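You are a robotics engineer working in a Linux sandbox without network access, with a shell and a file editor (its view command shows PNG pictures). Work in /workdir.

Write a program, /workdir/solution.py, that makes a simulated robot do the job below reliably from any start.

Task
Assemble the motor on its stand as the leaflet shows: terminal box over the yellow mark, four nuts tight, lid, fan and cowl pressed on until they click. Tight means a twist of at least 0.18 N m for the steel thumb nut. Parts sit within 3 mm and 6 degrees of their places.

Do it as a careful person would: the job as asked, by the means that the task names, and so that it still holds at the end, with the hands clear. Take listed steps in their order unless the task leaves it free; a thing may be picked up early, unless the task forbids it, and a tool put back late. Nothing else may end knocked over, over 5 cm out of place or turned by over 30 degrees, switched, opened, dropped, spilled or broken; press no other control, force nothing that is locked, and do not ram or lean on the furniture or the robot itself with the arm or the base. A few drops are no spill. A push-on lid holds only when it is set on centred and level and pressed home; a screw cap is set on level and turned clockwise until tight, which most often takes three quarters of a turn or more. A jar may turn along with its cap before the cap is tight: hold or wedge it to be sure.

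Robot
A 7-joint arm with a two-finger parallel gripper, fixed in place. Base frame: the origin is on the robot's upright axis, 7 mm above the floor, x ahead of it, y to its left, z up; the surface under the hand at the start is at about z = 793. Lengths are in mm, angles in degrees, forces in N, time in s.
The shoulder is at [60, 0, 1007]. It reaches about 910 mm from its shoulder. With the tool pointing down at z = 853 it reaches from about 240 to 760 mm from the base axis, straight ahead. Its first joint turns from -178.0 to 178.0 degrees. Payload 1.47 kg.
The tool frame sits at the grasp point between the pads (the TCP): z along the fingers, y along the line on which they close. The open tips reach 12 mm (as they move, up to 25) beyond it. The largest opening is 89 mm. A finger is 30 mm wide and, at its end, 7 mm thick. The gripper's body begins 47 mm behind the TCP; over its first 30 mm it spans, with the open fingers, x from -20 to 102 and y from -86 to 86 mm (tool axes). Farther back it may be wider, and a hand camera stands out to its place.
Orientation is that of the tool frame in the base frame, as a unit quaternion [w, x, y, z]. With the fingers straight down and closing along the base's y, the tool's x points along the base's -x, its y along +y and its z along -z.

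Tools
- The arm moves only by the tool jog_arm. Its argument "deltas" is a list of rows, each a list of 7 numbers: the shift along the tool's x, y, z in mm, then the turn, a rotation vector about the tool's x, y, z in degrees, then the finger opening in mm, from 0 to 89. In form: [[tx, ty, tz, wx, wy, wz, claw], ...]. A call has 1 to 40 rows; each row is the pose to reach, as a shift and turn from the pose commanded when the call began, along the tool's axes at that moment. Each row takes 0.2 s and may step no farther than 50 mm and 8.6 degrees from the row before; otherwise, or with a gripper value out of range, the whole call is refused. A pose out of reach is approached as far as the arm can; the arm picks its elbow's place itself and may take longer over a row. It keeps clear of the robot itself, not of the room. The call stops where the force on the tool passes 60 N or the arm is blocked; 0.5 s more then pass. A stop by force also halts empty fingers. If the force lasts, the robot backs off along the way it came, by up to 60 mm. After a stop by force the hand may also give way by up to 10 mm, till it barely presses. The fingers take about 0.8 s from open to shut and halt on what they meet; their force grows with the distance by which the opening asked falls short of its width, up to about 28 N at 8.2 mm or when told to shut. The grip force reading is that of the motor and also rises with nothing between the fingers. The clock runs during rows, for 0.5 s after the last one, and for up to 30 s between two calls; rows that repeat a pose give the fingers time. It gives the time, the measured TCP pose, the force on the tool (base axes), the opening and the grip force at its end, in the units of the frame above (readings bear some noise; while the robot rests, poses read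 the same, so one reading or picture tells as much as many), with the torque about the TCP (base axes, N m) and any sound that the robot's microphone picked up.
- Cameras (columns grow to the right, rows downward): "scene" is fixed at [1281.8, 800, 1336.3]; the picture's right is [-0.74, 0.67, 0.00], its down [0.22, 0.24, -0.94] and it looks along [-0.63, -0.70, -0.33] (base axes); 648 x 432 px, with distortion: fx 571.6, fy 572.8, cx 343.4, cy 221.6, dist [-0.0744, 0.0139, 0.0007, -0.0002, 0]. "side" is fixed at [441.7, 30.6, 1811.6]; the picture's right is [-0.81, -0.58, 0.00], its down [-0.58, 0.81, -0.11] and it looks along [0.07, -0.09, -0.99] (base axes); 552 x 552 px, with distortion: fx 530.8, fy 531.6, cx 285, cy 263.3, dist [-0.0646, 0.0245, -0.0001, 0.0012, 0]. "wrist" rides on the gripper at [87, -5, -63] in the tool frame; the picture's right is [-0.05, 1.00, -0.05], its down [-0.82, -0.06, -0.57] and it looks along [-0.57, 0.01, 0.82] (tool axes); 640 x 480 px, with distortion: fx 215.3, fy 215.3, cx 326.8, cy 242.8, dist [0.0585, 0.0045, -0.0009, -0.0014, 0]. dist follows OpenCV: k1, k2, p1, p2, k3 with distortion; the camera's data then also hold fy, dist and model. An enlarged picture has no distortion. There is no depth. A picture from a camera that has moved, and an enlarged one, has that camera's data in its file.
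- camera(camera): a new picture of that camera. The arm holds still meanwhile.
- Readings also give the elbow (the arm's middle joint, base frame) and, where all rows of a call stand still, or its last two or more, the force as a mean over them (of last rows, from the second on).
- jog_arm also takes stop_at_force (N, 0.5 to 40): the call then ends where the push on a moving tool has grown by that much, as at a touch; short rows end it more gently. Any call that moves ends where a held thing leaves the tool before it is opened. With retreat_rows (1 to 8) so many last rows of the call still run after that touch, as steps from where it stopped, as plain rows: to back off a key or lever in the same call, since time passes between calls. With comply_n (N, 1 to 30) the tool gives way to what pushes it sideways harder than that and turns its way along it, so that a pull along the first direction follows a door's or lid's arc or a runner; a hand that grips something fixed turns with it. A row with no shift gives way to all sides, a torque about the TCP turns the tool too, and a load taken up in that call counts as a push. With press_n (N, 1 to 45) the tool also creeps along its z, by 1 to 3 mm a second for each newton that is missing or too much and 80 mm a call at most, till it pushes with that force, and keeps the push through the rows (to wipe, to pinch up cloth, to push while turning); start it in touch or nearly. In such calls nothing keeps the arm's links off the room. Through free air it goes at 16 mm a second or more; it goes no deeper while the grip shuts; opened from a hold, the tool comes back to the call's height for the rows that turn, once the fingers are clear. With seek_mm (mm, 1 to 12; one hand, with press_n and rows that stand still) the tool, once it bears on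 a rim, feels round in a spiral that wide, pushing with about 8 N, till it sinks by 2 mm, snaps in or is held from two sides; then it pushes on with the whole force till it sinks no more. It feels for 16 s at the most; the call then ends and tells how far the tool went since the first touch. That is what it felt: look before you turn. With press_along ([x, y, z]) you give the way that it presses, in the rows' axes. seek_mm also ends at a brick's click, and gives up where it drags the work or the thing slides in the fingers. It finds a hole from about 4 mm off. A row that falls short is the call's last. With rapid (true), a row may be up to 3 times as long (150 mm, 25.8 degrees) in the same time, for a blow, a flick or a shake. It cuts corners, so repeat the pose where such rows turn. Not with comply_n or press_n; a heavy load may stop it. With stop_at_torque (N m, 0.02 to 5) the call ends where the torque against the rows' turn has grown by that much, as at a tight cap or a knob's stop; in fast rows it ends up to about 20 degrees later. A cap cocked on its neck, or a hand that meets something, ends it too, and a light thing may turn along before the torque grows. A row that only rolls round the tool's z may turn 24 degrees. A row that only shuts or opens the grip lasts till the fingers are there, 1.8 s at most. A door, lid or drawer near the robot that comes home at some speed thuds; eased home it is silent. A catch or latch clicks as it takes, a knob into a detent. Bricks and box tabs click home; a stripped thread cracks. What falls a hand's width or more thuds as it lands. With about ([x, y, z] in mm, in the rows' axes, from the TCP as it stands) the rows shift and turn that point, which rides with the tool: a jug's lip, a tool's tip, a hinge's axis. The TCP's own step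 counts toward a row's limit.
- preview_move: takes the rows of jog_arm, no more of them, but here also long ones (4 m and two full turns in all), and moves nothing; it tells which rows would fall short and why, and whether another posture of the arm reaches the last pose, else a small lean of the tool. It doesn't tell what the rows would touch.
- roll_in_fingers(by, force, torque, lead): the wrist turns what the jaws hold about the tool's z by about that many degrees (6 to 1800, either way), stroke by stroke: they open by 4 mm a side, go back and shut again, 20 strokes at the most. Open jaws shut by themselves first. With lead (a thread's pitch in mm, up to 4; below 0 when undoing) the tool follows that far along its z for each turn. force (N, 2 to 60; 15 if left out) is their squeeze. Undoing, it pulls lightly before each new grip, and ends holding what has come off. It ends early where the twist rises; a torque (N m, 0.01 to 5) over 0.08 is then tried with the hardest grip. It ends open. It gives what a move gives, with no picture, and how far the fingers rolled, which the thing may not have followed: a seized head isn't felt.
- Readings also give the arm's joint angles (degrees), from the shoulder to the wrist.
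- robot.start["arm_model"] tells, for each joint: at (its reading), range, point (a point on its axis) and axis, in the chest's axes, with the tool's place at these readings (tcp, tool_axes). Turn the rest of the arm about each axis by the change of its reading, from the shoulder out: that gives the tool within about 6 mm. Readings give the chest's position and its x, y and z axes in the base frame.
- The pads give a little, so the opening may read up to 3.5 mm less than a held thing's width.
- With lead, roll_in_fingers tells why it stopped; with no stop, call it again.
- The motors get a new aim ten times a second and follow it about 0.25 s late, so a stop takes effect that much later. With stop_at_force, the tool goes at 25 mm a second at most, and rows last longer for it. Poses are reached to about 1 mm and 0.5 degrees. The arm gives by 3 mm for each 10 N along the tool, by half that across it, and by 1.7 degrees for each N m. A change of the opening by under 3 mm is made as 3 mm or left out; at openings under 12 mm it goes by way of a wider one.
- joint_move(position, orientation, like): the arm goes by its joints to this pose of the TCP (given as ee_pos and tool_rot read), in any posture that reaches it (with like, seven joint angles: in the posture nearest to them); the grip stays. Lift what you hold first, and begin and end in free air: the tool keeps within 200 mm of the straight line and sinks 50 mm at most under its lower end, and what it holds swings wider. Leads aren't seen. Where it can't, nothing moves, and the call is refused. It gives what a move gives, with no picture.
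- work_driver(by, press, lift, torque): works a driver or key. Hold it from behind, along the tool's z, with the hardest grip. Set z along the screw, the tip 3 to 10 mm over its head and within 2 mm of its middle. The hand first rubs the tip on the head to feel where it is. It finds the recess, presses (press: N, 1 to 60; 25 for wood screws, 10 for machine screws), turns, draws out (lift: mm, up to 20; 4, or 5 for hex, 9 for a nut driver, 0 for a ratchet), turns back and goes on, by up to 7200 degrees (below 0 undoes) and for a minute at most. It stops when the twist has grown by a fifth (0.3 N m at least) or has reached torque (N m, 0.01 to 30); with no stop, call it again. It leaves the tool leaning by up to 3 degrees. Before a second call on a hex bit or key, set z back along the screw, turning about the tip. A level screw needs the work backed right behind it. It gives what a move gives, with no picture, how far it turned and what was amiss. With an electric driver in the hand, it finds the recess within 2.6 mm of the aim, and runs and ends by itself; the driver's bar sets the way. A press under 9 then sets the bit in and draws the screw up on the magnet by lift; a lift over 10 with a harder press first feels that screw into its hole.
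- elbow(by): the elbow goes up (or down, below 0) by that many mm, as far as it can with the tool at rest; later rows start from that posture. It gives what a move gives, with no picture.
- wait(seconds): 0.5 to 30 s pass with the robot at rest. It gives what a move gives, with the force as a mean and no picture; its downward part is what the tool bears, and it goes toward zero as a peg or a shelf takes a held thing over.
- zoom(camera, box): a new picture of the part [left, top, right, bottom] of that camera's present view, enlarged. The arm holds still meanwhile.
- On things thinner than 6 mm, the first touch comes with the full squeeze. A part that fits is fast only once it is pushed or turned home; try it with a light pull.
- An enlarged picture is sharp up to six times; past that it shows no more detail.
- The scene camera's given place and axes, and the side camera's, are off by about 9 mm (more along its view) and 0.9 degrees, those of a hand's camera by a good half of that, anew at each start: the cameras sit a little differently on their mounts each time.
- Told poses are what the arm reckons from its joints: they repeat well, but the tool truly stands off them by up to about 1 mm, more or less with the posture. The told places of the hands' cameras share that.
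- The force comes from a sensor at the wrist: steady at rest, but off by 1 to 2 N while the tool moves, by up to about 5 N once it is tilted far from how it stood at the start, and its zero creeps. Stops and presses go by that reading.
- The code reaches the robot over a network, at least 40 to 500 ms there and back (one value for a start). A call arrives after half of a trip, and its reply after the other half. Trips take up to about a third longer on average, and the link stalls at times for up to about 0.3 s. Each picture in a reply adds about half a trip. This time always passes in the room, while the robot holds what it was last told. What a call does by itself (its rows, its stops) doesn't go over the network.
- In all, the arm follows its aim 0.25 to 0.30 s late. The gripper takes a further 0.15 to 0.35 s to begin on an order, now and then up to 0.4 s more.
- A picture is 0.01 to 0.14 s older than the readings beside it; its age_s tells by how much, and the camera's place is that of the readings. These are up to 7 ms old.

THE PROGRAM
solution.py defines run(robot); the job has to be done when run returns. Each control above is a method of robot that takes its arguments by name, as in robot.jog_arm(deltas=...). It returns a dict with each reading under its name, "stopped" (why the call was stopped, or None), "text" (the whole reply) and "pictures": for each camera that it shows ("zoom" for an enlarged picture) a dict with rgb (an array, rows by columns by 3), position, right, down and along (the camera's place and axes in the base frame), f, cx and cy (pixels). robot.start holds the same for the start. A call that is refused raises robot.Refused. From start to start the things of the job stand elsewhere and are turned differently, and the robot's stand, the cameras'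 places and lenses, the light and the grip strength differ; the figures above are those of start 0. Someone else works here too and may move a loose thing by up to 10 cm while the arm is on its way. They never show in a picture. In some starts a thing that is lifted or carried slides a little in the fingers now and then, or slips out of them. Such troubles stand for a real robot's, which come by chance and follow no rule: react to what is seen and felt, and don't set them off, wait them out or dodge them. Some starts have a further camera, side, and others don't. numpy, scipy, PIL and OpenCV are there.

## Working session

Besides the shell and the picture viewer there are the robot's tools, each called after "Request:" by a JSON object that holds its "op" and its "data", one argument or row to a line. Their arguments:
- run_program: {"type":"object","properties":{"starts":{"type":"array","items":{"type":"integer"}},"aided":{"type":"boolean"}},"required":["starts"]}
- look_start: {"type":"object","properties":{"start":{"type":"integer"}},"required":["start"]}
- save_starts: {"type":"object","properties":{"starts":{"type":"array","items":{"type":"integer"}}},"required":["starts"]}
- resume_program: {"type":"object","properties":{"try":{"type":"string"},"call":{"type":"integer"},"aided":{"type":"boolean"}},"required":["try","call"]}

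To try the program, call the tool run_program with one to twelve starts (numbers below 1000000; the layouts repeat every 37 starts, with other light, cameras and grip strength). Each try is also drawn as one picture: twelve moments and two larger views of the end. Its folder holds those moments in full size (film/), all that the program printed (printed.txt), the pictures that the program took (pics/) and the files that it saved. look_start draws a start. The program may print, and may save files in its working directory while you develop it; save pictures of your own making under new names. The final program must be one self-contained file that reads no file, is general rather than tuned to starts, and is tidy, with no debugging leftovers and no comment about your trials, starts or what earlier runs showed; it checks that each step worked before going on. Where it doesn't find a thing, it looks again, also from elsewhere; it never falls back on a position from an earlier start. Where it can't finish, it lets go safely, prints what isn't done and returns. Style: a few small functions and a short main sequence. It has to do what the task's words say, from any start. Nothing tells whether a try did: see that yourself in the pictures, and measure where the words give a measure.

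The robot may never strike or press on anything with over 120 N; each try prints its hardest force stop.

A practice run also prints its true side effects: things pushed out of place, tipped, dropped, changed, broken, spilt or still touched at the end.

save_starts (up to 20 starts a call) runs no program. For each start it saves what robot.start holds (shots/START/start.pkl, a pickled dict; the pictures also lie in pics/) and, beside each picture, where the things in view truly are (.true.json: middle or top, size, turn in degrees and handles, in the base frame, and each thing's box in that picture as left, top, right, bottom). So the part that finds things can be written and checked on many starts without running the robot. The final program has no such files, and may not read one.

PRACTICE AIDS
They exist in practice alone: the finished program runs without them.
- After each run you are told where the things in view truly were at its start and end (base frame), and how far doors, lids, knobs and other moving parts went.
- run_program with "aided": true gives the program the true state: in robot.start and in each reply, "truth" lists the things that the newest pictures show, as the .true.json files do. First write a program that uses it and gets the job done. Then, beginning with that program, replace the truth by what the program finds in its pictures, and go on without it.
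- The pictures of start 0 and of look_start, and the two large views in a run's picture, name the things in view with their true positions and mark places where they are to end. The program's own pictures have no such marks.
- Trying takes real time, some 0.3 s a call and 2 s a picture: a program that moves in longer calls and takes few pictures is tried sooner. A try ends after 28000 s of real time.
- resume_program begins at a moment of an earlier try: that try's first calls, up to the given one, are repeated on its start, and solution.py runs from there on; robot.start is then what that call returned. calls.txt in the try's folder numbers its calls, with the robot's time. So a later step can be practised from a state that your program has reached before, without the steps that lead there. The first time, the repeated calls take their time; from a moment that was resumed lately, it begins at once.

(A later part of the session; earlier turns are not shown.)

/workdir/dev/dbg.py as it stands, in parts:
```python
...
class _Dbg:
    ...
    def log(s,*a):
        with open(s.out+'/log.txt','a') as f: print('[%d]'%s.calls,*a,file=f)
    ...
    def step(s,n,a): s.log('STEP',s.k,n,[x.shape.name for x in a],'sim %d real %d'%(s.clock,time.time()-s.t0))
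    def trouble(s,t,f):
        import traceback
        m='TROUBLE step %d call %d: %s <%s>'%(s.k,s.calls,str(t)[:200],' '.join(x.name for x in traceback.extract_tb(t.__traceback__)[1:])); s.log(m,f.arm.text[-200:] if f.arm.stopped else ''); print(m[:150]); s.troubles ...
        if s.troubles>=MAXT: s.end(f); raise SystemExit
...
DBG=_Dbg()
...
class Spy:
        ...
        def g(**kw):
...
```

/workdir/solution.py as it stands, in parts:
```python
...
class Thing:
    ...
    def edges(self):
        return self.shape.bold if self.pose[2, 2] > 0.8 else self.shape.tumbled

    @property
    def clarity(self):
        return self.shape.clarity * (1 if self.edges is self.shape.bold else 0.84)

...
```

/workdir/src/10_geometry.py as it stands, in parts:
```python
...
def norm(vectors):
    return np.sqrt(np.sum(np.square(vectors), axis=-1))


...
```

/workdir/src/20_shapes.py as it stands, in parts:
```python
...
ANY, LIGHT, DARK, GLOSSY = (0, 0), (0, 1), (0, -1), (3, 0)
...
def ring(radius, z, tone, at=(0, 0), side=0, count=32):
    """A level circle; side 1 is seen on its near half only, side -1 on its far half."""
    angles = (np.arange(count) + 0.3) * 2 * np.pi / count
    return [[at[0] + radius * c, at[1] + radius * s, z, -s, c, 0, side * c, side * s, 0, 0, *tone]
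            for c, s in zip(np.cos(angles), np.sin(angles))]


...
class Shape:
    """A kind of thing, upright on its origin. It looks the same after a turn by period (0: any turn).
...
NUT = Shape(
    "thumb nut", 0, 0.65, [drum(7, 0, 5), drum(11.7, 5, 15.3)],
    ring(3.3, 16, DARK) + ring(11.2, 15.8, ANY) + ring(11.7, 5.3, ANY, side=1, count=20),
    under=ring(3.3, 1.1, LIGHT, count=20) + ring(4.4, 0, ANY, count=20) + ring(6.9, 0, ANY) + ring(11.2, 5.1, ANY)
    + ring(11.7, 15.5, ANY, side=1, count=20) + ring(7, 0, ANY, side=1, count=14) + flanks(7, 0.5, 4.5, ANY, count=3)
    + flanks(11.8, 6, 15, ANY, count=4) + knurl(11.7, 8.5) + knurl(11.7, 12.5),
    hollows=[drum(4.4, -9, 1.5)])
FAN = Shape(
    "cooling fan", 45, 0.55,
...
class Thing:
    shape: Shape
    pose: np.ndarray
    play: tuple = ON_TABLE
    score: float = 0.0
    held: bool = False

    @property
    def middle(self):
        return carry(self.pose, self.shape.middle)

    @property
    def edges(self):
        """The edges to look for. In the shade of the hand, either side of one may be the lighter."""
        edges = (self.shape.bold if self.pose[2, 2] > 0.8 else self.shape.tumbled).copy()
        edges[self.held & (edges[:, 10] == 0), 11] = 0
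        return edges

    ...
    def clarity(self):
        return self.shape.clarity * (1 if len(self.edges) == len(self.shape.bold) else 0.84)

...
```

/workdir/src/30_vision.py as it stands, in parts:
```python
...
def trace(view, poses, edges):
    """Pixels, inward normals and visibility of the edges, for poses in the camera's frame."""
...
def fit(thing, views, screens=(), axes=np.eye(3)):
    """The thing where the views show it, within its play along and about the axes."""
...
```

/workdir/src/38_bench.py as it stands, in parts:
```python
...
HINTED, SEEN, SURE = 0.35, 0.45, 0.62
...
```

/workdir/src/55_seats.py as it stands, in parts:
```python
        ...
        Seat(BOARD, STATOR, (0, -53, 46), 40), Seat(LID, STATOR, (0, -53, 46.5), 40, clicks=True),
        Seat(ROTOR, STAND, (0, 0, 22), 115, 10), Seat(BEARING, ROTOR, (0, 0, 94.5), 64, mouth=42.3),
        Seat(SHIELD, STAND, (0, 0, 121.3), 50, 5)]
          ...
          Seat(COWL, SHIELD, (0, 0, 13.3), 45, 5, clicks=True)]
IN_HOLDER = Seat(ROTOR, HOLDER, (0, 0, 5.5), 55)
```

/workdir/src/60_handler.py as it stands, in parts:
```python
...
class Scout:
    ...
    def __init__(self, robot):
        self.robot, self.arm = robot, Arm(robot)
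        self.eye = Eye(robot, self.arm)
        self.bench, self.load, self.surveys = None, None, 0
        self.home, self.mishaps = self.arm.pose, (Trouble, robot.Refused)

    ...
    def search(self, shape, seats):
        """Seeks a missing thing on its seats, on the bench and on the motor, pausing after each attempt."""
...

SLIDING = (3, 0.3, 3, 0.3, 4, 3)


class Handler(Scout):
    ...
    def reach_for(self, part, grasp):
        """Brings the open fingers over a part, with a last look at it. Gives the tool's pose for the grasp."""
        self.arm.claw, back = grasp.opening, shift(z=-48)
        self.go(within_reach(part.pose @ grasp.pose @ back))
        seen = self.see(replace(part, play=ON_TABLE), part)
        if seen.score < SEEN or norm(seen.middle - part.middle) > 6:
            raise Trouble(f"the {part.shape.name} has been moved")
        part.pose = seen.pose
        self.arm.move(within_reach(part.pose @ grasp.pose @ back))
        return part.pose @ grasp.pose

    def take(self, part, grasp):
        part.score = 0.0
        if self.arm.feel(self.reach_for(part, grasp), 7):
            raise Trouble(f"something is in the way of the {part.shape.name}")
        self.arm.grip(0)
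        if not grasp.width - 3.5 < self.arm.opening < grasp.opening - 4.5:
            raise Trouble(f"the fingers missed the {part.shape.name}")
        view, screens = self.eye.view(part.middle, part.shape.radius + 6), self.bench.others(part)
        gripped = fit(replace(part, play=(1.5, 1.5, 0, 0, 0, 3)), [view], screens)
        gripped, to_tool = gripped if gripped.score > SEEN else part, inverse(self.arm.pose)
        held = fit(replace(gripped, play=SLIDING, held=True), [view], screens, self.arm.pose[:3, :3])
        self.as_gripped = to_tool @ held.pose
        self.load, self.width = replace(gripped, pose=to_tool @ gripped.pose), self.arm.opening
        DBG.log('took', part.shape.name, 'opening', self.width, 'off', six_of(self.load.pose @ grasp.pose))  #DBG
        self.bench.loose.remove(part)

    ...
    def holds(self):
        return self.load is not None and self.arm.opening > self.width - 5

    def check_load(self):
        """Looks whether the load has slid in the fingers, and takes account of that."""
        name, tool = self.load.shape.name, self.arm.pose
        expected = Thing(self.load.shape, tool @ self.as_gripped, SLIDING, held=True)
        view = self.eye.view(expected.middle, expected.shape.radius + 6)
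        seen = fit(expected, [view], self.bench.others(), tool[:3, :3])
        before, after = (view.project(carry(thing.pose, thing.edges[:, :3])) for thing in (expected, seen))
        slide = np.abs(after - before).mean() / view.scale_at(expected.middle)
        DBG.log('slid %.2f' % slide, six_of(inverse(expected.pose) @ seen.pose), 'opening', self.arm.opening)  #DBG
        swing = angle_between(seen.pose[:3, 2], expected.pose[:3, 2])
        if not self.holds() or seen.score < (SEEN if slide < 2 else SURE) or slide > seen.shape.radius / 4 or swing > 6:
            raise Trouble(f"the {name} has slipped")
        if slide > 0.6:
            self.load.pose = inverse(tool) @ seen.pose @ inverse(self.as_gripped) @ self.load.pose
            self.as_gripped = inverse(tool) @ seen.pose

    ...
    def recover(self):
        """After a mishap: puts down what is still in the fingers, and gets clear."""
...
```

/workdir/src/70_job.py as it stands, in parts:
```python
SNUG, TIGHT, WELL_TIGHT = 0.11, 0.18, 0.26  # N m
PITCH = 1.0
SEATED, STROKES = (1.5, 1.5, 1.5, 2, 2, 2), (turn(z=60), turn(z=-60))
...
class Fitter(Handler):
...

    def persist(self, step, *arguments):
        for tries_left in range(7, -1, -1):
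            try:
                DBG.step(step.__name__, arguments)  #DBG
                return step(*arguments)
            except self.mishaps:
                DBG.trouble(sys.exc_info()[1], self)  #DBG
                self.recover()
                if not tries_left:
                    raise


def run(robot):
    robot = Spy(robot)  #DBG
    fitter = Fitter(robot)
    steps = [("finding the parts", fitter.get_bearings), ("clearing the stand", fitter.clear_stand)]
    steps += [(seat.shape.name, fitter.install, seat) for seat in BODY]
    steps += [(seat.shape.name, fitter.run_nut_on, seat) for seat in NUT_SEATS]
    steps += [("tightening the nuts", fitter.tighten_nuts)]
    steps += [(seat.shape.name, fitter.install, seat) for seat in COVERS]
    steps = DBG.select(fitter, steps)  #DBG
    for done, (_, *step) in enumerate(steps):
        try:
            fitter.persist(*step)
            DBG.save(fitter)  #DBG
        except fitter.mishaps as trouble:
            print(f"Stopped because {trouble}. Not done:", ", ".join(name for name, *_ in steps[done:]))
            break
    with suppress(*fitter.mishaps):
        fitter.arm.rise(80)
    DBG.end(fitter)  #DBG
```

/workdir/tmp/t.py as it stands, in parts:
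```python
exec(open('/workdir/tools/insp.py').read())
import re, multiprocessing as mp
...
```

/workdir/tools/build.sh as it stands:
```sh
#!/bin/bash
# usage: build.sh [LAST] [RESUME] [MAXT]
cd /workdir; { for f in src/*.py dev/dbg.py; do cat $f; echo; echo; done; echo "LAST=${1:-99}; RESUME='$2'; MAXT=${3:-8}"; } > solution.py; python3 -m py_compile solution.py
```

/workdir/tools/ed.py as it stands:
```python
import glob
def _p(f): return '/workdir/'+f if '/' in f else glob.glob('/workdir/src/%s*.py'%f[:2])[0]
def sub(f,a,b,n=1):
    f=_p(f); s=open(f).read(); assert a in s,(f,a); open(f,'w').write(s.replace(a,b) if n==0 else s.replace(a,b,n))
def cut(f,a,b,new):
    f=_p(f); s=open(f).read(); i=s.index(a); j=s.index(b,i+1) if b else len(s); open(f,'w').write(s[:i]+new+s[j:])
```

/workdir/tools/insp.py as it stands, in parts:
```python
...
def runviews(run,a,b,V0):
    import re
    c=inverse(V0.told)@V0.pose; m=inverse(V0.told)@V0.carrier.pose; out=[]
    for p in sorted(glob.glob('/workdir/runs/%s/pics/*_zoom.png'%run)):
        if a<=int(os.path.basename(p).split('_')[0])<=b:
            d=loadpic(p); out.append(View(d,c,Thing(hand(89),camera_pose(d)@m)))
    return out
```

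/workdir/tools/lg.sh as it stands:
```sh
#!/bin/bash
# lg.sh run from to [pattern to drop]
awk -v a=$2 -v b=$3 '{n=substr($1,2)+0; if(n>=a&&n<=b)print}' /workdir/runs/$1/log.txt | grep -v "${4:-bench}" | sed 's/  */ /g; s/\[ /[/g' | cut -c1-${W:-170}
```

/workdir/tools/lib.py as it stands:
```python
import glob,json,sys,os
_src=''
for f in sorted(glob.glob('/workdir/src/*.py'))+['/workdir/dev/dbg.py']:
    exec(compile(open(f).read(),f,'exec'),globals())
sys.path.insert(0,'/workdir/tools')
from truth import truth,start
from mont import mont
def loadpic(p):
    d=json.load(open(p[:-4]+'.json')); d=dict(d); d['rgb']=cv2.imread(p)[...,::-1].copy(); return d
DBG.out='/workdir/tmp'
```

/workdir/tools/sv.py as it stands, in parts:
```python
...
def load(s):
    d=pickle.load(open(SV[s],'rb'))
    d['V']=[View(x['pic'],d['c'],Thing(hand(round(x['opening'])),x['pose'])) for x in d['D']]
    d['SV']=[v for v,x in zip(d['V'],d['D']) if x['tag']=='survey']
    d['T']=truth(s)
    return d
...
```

```bash
cd /workdir && cat > tools/gaps.py <<'E'
import glob,re,sys,numpy as np
R={}
for r in sorted(glob.glob('/workdir/runs/'+sys.argv[1])):
    k=None;G=[]
    for l in open(r+'/log.txt'):
        if ('PLAN seat' in l or 'END' in l or 'STEP' in l) and G: R.setdefault(k,[]).append(G); G=[]
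        if 'PLAN seat' in l: k=re.search('seat on (.*?) (w |none)',l)[1]
        if ' gap ' in l: G.append(float(l.split()[2]))
for k,v in R.items():
    e=[g[-1] for g in v]; print(k,len(v),'final %.1f %.1f %.1f'%(min(e),np.median(e),max(e)),'pokes',[(len(g),g[0],min(g[:-1])) for g in v if len(g)>1])
E
python3 tools/gaps.py '04[45]*'; python3 tools/gaps.py '03[37]*' | grep -v "\[\]"; grep zoom runs/045_start7/trace.txt | sed -n 100,102p | cut -c1-20; ls runs/045_start7/pics/*zoom.png | sed -n 100,102p
```

```text
stand ball bearing 14 final 1.9 2.4 3.1 pokes []
stand stator 14 final -1.2 -0.6 0.0 pokes []
stator terminal board 14 final -0.2 0.5 1.4 pokes [(4, 4.6, 4.5), (2, 4.8, 4.8), (5, 5.5, 5.1), (5, 5.6, 5.6), (2, 5.9, 5.9)]
stator terminal box lid 14 final -0.2 0.9 2.0 pokes [(7, 5.7, 5.0), (7, 6.0, 5.8), (7, 4.5, 4.5), (5, 4.9, 4.0), (5, 33.2, 5.0), (7, 5.3, 4.8), (10, 33.6, 4.4), (5, 4.4, 3.8), (7, 4.6, 4.4)]
rotor holder rotor 14 final -1.9 0.5 38.0 pokes [(16, 38.2, 37.9), (2, 37.3, 37.3), (32, 2.7, 2.4)]
stand rotor 12 final -1.8 -0.1 1.1 pokes []
rotor ball bearing 13 final -1.2 38.9 41.1 pokes []
stand end shield 13 final -1.1 -0.3 1.5 pokes []
stand thumb nut 49 final -1.5 0.1 2.2 pokes [(2, 2.9, 2.9), (2, 3.3, 3.3)]
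end shield cooling fan 10 final -0.9 0.6 2.1 pokes []
end shield fan cowl 10 final 0.2 0.6 1.1 pokes []
stator terminal board 16 final -0.4 0.5 7.7 pokes [(12, 7.2, 4.8), (17, 6.9, 6.5), (32, 6.9, 6.5), (32, 7.9, 7.5), (2, 4.8, 4.8), (2, 6.2, 6.2), (12, 7.6, 7.4), (2, 5.0, 5.0)]
stator terminal box lid 11 final 0.1 0.9 2.1 pokes [(2, 2.3, 2.3), (2, 3.9, 3.9), (2, 4.0, 4.0), (14, 33.5, 4.6), (11, 32.6, 4.4), (17, 6.2, 2.3)]
rotor holder rotor 11 final -1.7 0.1 3.7 pokes [(3, 36.2, 36.2), (16, 41.8, 3.6)]
stand thumb nut 35 final -1.1 -0.1 0.6 pokes [(2, 2.8, 2.8)]
end shield fan cowl 6 final 0.5 0.8 2.1 pokes [(2, 2.5, 2.5)]
269 zoom {'camera': 
271 zoom {'camera': 
273 zoom {'camera': 
runs/045_start7/pics/309_zoom.png
runs/045_start7/pics/311_zoom.png
runs/045_start7/pics/313_zoom.png
```

```bash
cd /workdir && for r in 044_start3 044_start14 045_start27 045_start32 045_start35; do echo == $r; awk '/PLAN seat on stator terminal box lid w/{p=1} /pressed/{p=0} p' runs/$r/log.txt | grep "PLAN\|took\|gap\|moved\|slid\|sits" | sed 's/  */ /g; s/\[ /[/g; s/PLAN seat on stator terminal box//; s/terminal box lid//' | awk '/gap/{n++; if(n==1)print; last=$0; next} /sits/{print last} {print}' | cut -c1-130; done; W=150 tools/lg.sh 045_start8 180 227 'sits\|bench\|!\|hunch' | head -16
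```

```text
== 044_start3
[154]  lid w 40.3 tilt 0 cost 3.0 r693 att [-0. -0. 16.] bend 69 -> r570 att [0. -0. 133.] bend 63 tip 0
[160] took  opening 40.0 off [-0.38 0.1 -0.03 0.06 -0.1 -0.23]
[163] slid 0.18 [0.03 -0.46 0.16 0.01 -0. -0.04] opening 40.0
[164] base moved [0.1 -0.49 0. 0. 0. -0.23]
[166] gap 0.6 [-0.3 0.1 0.3] [0.29 -0.18]
[166] gap 0.6 [-0.3 0.1 0.3] [0.29 -0.18]
[169] sits?  [0.22 -0.24 0.61] tilt 0.3 yaw -0.5 score 0.98
== 044_start14
[120]  lid w 40.3 tilt 0 cost 1.7 r518 att [-0. -0. 34.] bend 45 -> r478 att [-0. 0. -44.] bend 57 tip 0
[126] took  opening 40.1 off [-0.48 0.35 -0.37 0.16 0. -0.44]
[129] slid 0.11 [-0.02 0.27 0.19 0.34 0.01 0.24] opening 40.1
[130] base moved [-0.2 0.12 0. 0. 0. -0.07]
[132] gap 5.7 [-1. -0.3 -0.1] [0.32 -0.09]
[144] gap 2.0 [-0.3 -0.3 6.5] [-0. -0.07]
[147] sits?  [-0.02 -0.74 1.17] tilt 0.4 yaw -0.6 score 1.17
== 045_start27
[201]  lid w 40.3 tilt 0 cost 3.0 r331 att [0. 0. -153.] bend 38 -> r477 att [-0. -0. 1.] bend 57 tip 0
[209] took  opening 40.2 off [0.64 -0.18 0.19 -0.1 -0.06 -0.33]
[213] slid 0.32 [0.23 -0.38 -0.16 -0.13 0.09 -0.18] opening 40.2
[214] base moved [0.17 -0.07 0. 0. 0. -0.02]
[216] gap 1.5 [-0.2 -0.3 0.7] [0.3 0.28]
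[216] gap 1.5 [-0.2 -0.3 0.7] [0.3 0.28]
[219] sits?  [-0.04 -0.72 0.51] tilt 0.4 yaw -0.4 score 1.24
== 045_start32
[128]  lid w 40.3 tilt -10 cost 3.7 r473 att [-8. -5. -57.] bend 34 -> r459 att [6. -8. 38.] bend 45 tip 0
[134] took  opening 39.9 off [-0.82 0.05 -0.35 0.03 0.13 0.06]
[137] slid 0.47 [0.31 0.04 -0.41 -0.03 0.08 -0.12] opening 39.9
[138] base moved [-0.08 -0.05 0. 0. 0. 0.55]
[140] gap 33.2 [-0.5 -0.1 0.5] [-0.02 -0.04]
[148] gap 1.1 [-0.8 -0.3 1.5] [0.21 -0.98]
[151] sits?  [0.77 -0.71 1.15] tilt 0.9 yaw 0.2 score 1.23
== 045_start35
[120]  lid w 40.3 tilt 0 cost 1.9 r295 att [-0. -0. 87.] bend 40 -> r444 att [-0. 0. -33.] bend 57 tip 0
[128] took  opening 40.0 off [-0.46 0.04 0.13 -0. -0. -0.15]
[131] slid 1.11 [0.26 -1.49 -1.28 -3.9 0.09 -0.27] opening 40.0
[132] base moved [0.24 0.02 0. 0. 0. 0.01]
[134] gap 5.3 [-0.3 -0.6 0.5] [0.25 0.31]
[146] gap 0.9 [-2. -1. 6.8] [-0.25 -0.4 ]
[149] sits?  [0.17 -0.16 1.18] tilt 0.6 yaw -0.0 score 1.26
[180] fit042 stator [446.67 489.37 848.32] yaw -86.7 tilt 0.0 score 0.98 see
[180] base moved [0.02 0.19 0. 0. 0. 0.02]
[182] gap 4.6 [-0.2 -0.6 0.5] [-0.56 0.31]
[184] gap 4.7 [-0.2 -0.9 0.8] [-0.76 0.31]
[186] gap 5.5 [-0.9 -0.8 0.5] [0.59 0.43]
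[188] gap 4.4 [0.1 -0.9 1.3] [-0.78 0.33]
[190] gap 5.3 [0.3 0.4 0.4] [0.62 -0.9 ]
[192] gap 5.1 [-0.1 -0.4 0.2] [0.27 1.35]
[194] gap 0.8 [0.6 0.7 4.4] [-0.63 0.03]
[197] fit043 terminal box lid [393.99 485.86 895.64] yaw -86.9 tilt 0.2 score 1.26 see
[199] fit044 terminal box lid [393.48 485.88 894.88] yaw -86.9 tilt 0.0 score 1.26 see
[204] pressed [-4.59 -0.85 21.19] [0. 0.3 -1.8] snap
[207] fit045 terminal box lid [393.92 486.41 894.56] yaw -86.9 tilt 0.2 score 1.25 see
[207] STEP 6 install ['rotor'] sim 477 real 834
[215] ends [0.73, -0.07]
[215] fit046 rotor [343.95 137.93 819.55] yaw -64.9 tilt 90.2 score 1.12 revisit
```

```bash
cd /workdir && grep -l "gap 38.2" runs/04[45]*/log.txt; W=150 tools/lg.sh 045_start8 215 232 'sits\|bench\|hunch' | head -16; for f in $(grep -l "gap 38.2" runs/04[45]*/log.txt); do awk '/PLAN seat on rotor holder rotor w/{p=1} /PLAN seat on stand rotor w/{p=0} p' $f | grep -c "gap 3[78]"; done
```

```text
runs/044_start14/log.txt
[215] ends [0.73, -0.07]
[215] fit046 rotor [343.95 137.93 819.55] yaw -64.9 tilt 90.2 score 1.12 revisit
[215] PLAN seat on stand rotor none
[215] PLAN seat on rotor holder rotor w 37 tilt -55 cost 12.9 r328 att [-34. 10. 74.] bend 62 -> r593 att [46. -30. 57.] bend 53 tip 0
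[217] fit047 rotor [344.73 136.66 819.62] yaw -64.9 tilt 90.2 score 0.85 see
[221] fit048 rotor [346.44 137.23 819.62] yaw -64.0 tilt 90.2 score 0.38 take
[221] fit049 rotor [343.89 139.15 820.45] yaw -87.7 tilt 90.2 score 0.84 take
[221] took rotor opening 37.1 off [-0.28 0.12 -0.14 0.06 -0.02 0.07]
[224] fit050 rotor [540.54 359.22 864.37] yaw 93.5 tilt 0.4 score 1.06 check_load
[224] slid 0.16 [-0.02 -0.1 0.49 -0.11 0.02 0.07] opening 37.1
[225] fit051 rotor holder [540.51 359.77 801.25] yaw 93.2 tilt 0.0 score 0.00 see
[225] base moved [-0. -0.01 0. -0. -0. -0. ]
[227] ! jog_arm {'stopped in row 10': 'the held thing left the tool; the commanded pose is now the measured one'}
[227] TROUBLE step 6 call 227: a part slipped out of the fingers <install put_on fetch stand_rotor_up put_on insert feel send> 0, -50.0]
[229] STEP 6 install ['rotor'] sim 536 real 894
16
```

```bash
cd /workdir && W=140 tools/lg.sh 044_start14 220 310 'sits\|bench\|hunch\|!' | awk '/gap/{n++; if(n>3&&n<16)next} {print}'; grep -h "rotor holder.*see$" runs/04[45]*/log.txt | awk '{printf "%s ",$(NF-1)}'
```

```text
[221] gap 38.0 [1.9 3.2 -4.3] [2.47 -1.64]
[223] gap 38.4 [1.9 3. -3.9] [3.07 1.56]
[225] gap 38.2 [2.1 3. -3.6] [-0.23 2.06]
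[231] fit044 rotor [589.51 169.05 864.9 ] yaw 121.5 tilt 11.6 score 0.61 check_load
[231] slid 3.02 [8.22 -1.6 -0.38 -1.37 -4.93 0.66] opening 36.5
[231] TROUBLE step 6 call 231: the rotor has slipped <install put_on fetch stand_rotor_up put_on insert line_up check_load> 
[236] MISS [2.1 0.14 -0.41 0.16 -0.06 0.12]
[237] STEP 6 install ['rotor'] sim 579 real 826
[243] ends [0.68, -0.09]
[243] fit045 rotor [286.43 398.6 820.84] yaw 175.1 tilt 90.4 score 1.01 revisit
[243] PLAN seat on stand rotor none
[243] PLAN seat on rotor holder rotor w 37 tilt -55 cost 13.1 r494 att [30. 19. -57.] bend 78 -> r547 att [48. -28. 60.] bend 56 tip 0
[245] fit046 rotor [286.35 398.18 821.02] yaw 175.4 tilt 90.4 score 0.55 see
[249] fit047 rotor [286.29 397.32 821.02] yaw 175.7 tilt 90.4 score 0.71 take
[249] fit048 rotor [287.69 396.04 820.45] yaw 62.7 tilt 89.7 score 0.82 take
[249] took rotor opening 36.5 off [-0.08 0.3 0.27 -0.13 0.01 -0.15]
[252] fit049 rotor [593.09 152.81 863.28] yaw 74.8 tilt 0.4 score 1.09 check_load
[252] slid 0.59 [-0.84 1.1 0.2 0.76 0.6 -0.52] opening 36.5
[253] fit050 rotor holder [592.43 152.58 802.32] yaw 89.6 tilt 0.0 score 0.00 see
[253] base moved [-0. -0.01 0. -0. 0. -0. ]
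[258] fit051 rotor [593.45 153.97 808.86] yaw 74.6 tilt 0.8 score 0.78 see
[264] ends [1.2, 0.07]
[264] fit052 rotor [592.37 153.15 808.44] yaw 74.6 tilt 0.2 score 1.22 revisit
[264] PLAN seat on stand rotor w 9.6 tilt 0 cost 0.1 r554 att [0. 0. -1.] bend 63 -> r522 att [-0. -0. 5.] bend 63 tip 0
[268] fit053 rotor [592.57 152.95 808.47] yaw 74.5 tilt 0.2 score 1.39 see
[272] fit054 rotor [592.34 153.17 808.47] yaw 74.7 tilt 0.2 score 1.20 take
[272] fit055 rotor [592.35 152.67 808.72] yaw 74.5 tilt 0.4 score 1.16 take
[272] took rotor opening 9.6 off [-0.06 0.3 0.19 -0.17 0.36 0.13]
[275] fit056 rotor [505.57 271.8 939.47] yaw 96.4 tilt 0.3 score 0.81 check_load
[275] slid 0.54 [-0.08 0.11 -1.15 -0.09 -0.16 0.04] opening 9.6
[276] fit057 stand [505.87 272.72 802.36] yaw -98.5 tilt 0.0 score 0.77 see
[276] base moved [0.1 -0.22 0. -0. 0. -0.04]
[281] fit058 rotor [504.49 271.66 824.98] yaw 96.5 tilt 0.9 score 1.03 see
[281] STEP 7 install ['ball bearing'] sim 709 real 954
[289] fit059 ball bearing [550.04 558.92 802.58] yaw 12.3 tilt 0.0 score 1.06 revisit
[289] PLAN seat on rotor ball bearing w 30 tilt -10 cost 7.4 r743 att [-1. -10. -6.] bend 58 -> r522 att [-6. -8. -40.] bend 51 tip 0
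[291] fit060 ball bearing [550.39 558.91 802.56] yaw 12.3 tilt 0.0 score 1.09 see
[295] fit061 ball bearing [550.68 558.69 802.56] yaw 12.3 tilt 0.0 score 1.06 take
[295] fit062 ball bearing [550.52 558.49 802.21] yaw 12.4 tilt 0.2 score 1.06 take
[295] took ball bearing opening 28.8 off [0.52 -0.05 0.14 -0.08 0.01 0.08]
[298] fit063 ball bearing [505.42 272.61 982.73] yaw -38.3 tilt 0.1 score 1.05 check_load
[298] slid 0.50 [0.05 -0.29 0.41 0.08 -0.05 -0.18] opening 28.8
[299] fit064 rotor [505.47 272.45 824.36] yaw 96.5 tilt 0.0 score 0.89 see
[299] base moved [-0.23 0.42 0. 0. 0. -0. ]
[304] fit065 ball bearing [505.59 272.28 918.45] yaw -38.5 tilt 0.2 score 1.09 see
[306] fit066 ball bearing [505.89 272.49 918.83] yaw -38.5 tilt 0.0 score 1.06 see
[309] pressed [0.07 0.11 7.1 ] [-0.3 -0.1 0. ] None
0.14 0.00 0.47 0.84 1.08 0.86 1.06 0.85 0.76 0.84 0.22 0.00 1.05 0.49 0.13 0.00 
```

```bash
cd /workdir && ls runs/045_start7/pics/*zoom.png | wc -l; grep -c zoom runs/045_start7/trace.txt; ls runs/045_start7/pics/ | sed 's/^[0-9]*_//' | sort | uniq -c; ls runs/045_start7/pics/*zoom.png | sed 's/.*\///; s/_.*//' | sort -n | sed -n '1,30p' | tr '\n' ' '; echo; grep zoom runs/045_start7/trace.txt | awk '{printf "%s ",$1}' | cut -c1-110
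```

```text
184
184
      1 scene.json
      1 scene.png
      1 side.json
      1 side.png
      2 wrist.json
      2 wrist.png
    184 zoom.json
    184 zoom.png
004 007 010 012 015 017 021 024 026 029 031 034 036 039 041 044 046 049 051 054 059 063 064 070 072 075 077 079 082 087 
4 6 8 10 12 14 17 19 21 23 25 27 29 31 33 35 37 39 41 43 47 50 51 56 58 60 62 64 66 70 77 79 81 83 87 90 91 96
```

```bash
cd /workdir && cat > tmp/e.py <<'E'
exec(open('/workdir/tools/ed.py').read())
cut('tools/insp.py',"    for p in sorted(glob.glob('/workdir/runs/%s/pics","            d=loadpic","""    C=[int(l.split()[0]) for l in open('/workdir/runs/%s/trace.txt'%run) if ' zoom ' in l]
    for n,p in zip(C,sorted(glob.glob('/workdir/runs/%s/pics/*_zoom.png'%run),key=lambda p:int(os.path.basename(p).split('_')[0]))):
        if a<=n<=b:
""")
sub('60','''        self.bench, self.load, self.surveys = None, None, 0
''','''        self.bench, self.load, self.surveys, self.plain_enough = None, None, 0, SEEN
''')
sub('60','if seen.score < SEEN or norm(seen.middle - part.middle) > 6:','if seen.score < self.plain_enough or norm(seen.middle - part.middle) > 6:')
sub('60','''        if not self.holds() or seen.score < (SEEN if slide < 2 else SURE) or slide > seen.shape.radius / 4 or swing > 6:''','''        plain = seen.score > (self.plain_enough if slide < 2 else SURE)
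        if not self.holds() or not plain or slide > seen.shape.radius / 4 or swing > 6:''')
cut('70','    def persist','def run(robot)','''    def persist(self, step, *arguments):
        """Tries a step until it works, asking less of the pictures each time in case the light is poor."""
        for attempt in range(TRIES):
            self.plain_enough = SEEN * max(0.8 ** attempt, 0.4)
            try:
                DBG.step(step.__name__, arguments)  #DBG
                return step(*arguments)
            except self.mishaps:
                DBG.trouble(sys.exc_info()[1], self)  #DBG
                self.recover()
                if attempt == TRIES - 1:
                    raise


''')
sub('70','PITCH = 1.0','PITCH, TRIES = 1.0, 10')
sub('55','(0, 0, 5.5), 55)','(0, 0, 5.5), 55, slack=10)')
sub('55','(0, 0, 22), 115, 10)','(0, 0, 22), 115, 10, 3)')
E
python3 tmp/e.py; python3 tmp/t.py
```

```text
ball bearing 15 min [1.02 1.02] med [1.07 0.02 1.07 0.02] slides>0.6 []
stator 8 min [0.24 0.41] med [1.   0.19 1.   0.19] slides>0.6 [[0.24, 5.91, 0.41, 1.81]]
terminal board 8 min [0.86 0.86] med [0.94 0.26 0.94 0.26] slides>0.6 [[1.08, 1.94, 1.08, 1.94], [1.01, 2.12, 1.01, 2.12]]
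terminal box lid 8 min [1.01 1.01] med [1.07 0.09 1.07 0.09] slides>0.6 [[1.08, 1.11, 1.08, 1.11]]
rotor 7 min [0.43 0.97] med [0.86 0.27 1.21 0.98] slides>0.6 [[0.43, 7.44, 0.97, 8.43], [1.13, 0.18, 1.4, 1.27], [1.27, 0.27, 1.34, 1.2], [0.92, 0.26, 1.14, 0.92], [0.86, 1.2, 1.21, 0.98], [0.75, 0.44, 1.25, 0.96], [0.76, 0.13, 1.18, 0.87]]
end shield 7 min [0.97 0.97] med [1.08 0.11 1.08 0.11] slides>0.6 [[1.13, 4.27, 1.13, 4.27], [0.97, 3.86, 0.97, 3.86]]
thumb nut 34 min [0.25 0.7 ] med [1.07 0.06 1.07 0.06] slides>0.6 [[1.04, 1.58, 1.04, 1.58], [1.12, 2.22, 1.12, 2.22]]
cooling fan 6 min [0.88 0.88] med [0.98 0.3  0.98 0.3 ] slides>0.6 [[0.98, 1.92, 0.98, 1.92], [0.88, 0.76, 0.88, 0.76]]
fan cowl 6 min [0.89 0.89] med [1.03 0.1  1.03 0.1 ] slides>0.6 []
```

```bash
cd /workdir && cat > tmp/e.py <<'E'
exec(open('/workdir/tools/ed.py').read())
sub('20','''    held: bool = False
''','')
cut('20','''        """The edges to look for.''','''
    @property
    def clarity''','''        return self.shape.bold if self.pose[2, 2] > 0.8 else self.shape.tumbled
''')
sub('20','(1 if len(self.edges) == len(self.shape.bold) else 0.84)','(1 if self.edges is self.shape.bold else 0.84)')
sub('20','''FAN = Shape(''','''# In the shade of the hand, a nut's bore may be lighter than its top.
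IN_HAND = {NUT: Shape(NUT.name, 0, NUT.clarity, NUT.solids,
                      ring(3.3, 16, ANY) + ring(11.2, 15.8, ANY) + ring(11.7, 5.3, ANY, side=1, count=20))}
FAN = Shape(''')
sub('60','''        held = fit(replace(gripped, play=SLIDING, held=True), [view], screens, self.arm.pose[:3, :3])
        self.as_gripped = to_tool @ held.pose
''','''        self.as_gripped = to_tool @ fit(held(part.shape, gripped.pose), [view], screens, self.arm.pose[:3, :3]).pose
''')
sub('60','Thing(self.load.shape, tool @ self.as_gripped, SLIDING, held=True)','held(self.load.shape, tool @ self.as_gripped)')
sub('60','''SLIDING = (3, 0.3, 3, 0.3, 4, 3)
''','''def held(shape, pose):
    """A part between the fingers, which may slide along the pads."""
    return Thing(IN_HAND.get(shape, shape), pose, (3, 0.3, 3, 0.3, 4, 3))
''')
E
python3 tmp/e.py; tools/build.sh 99 "" 12
```

```text
(no output)
```

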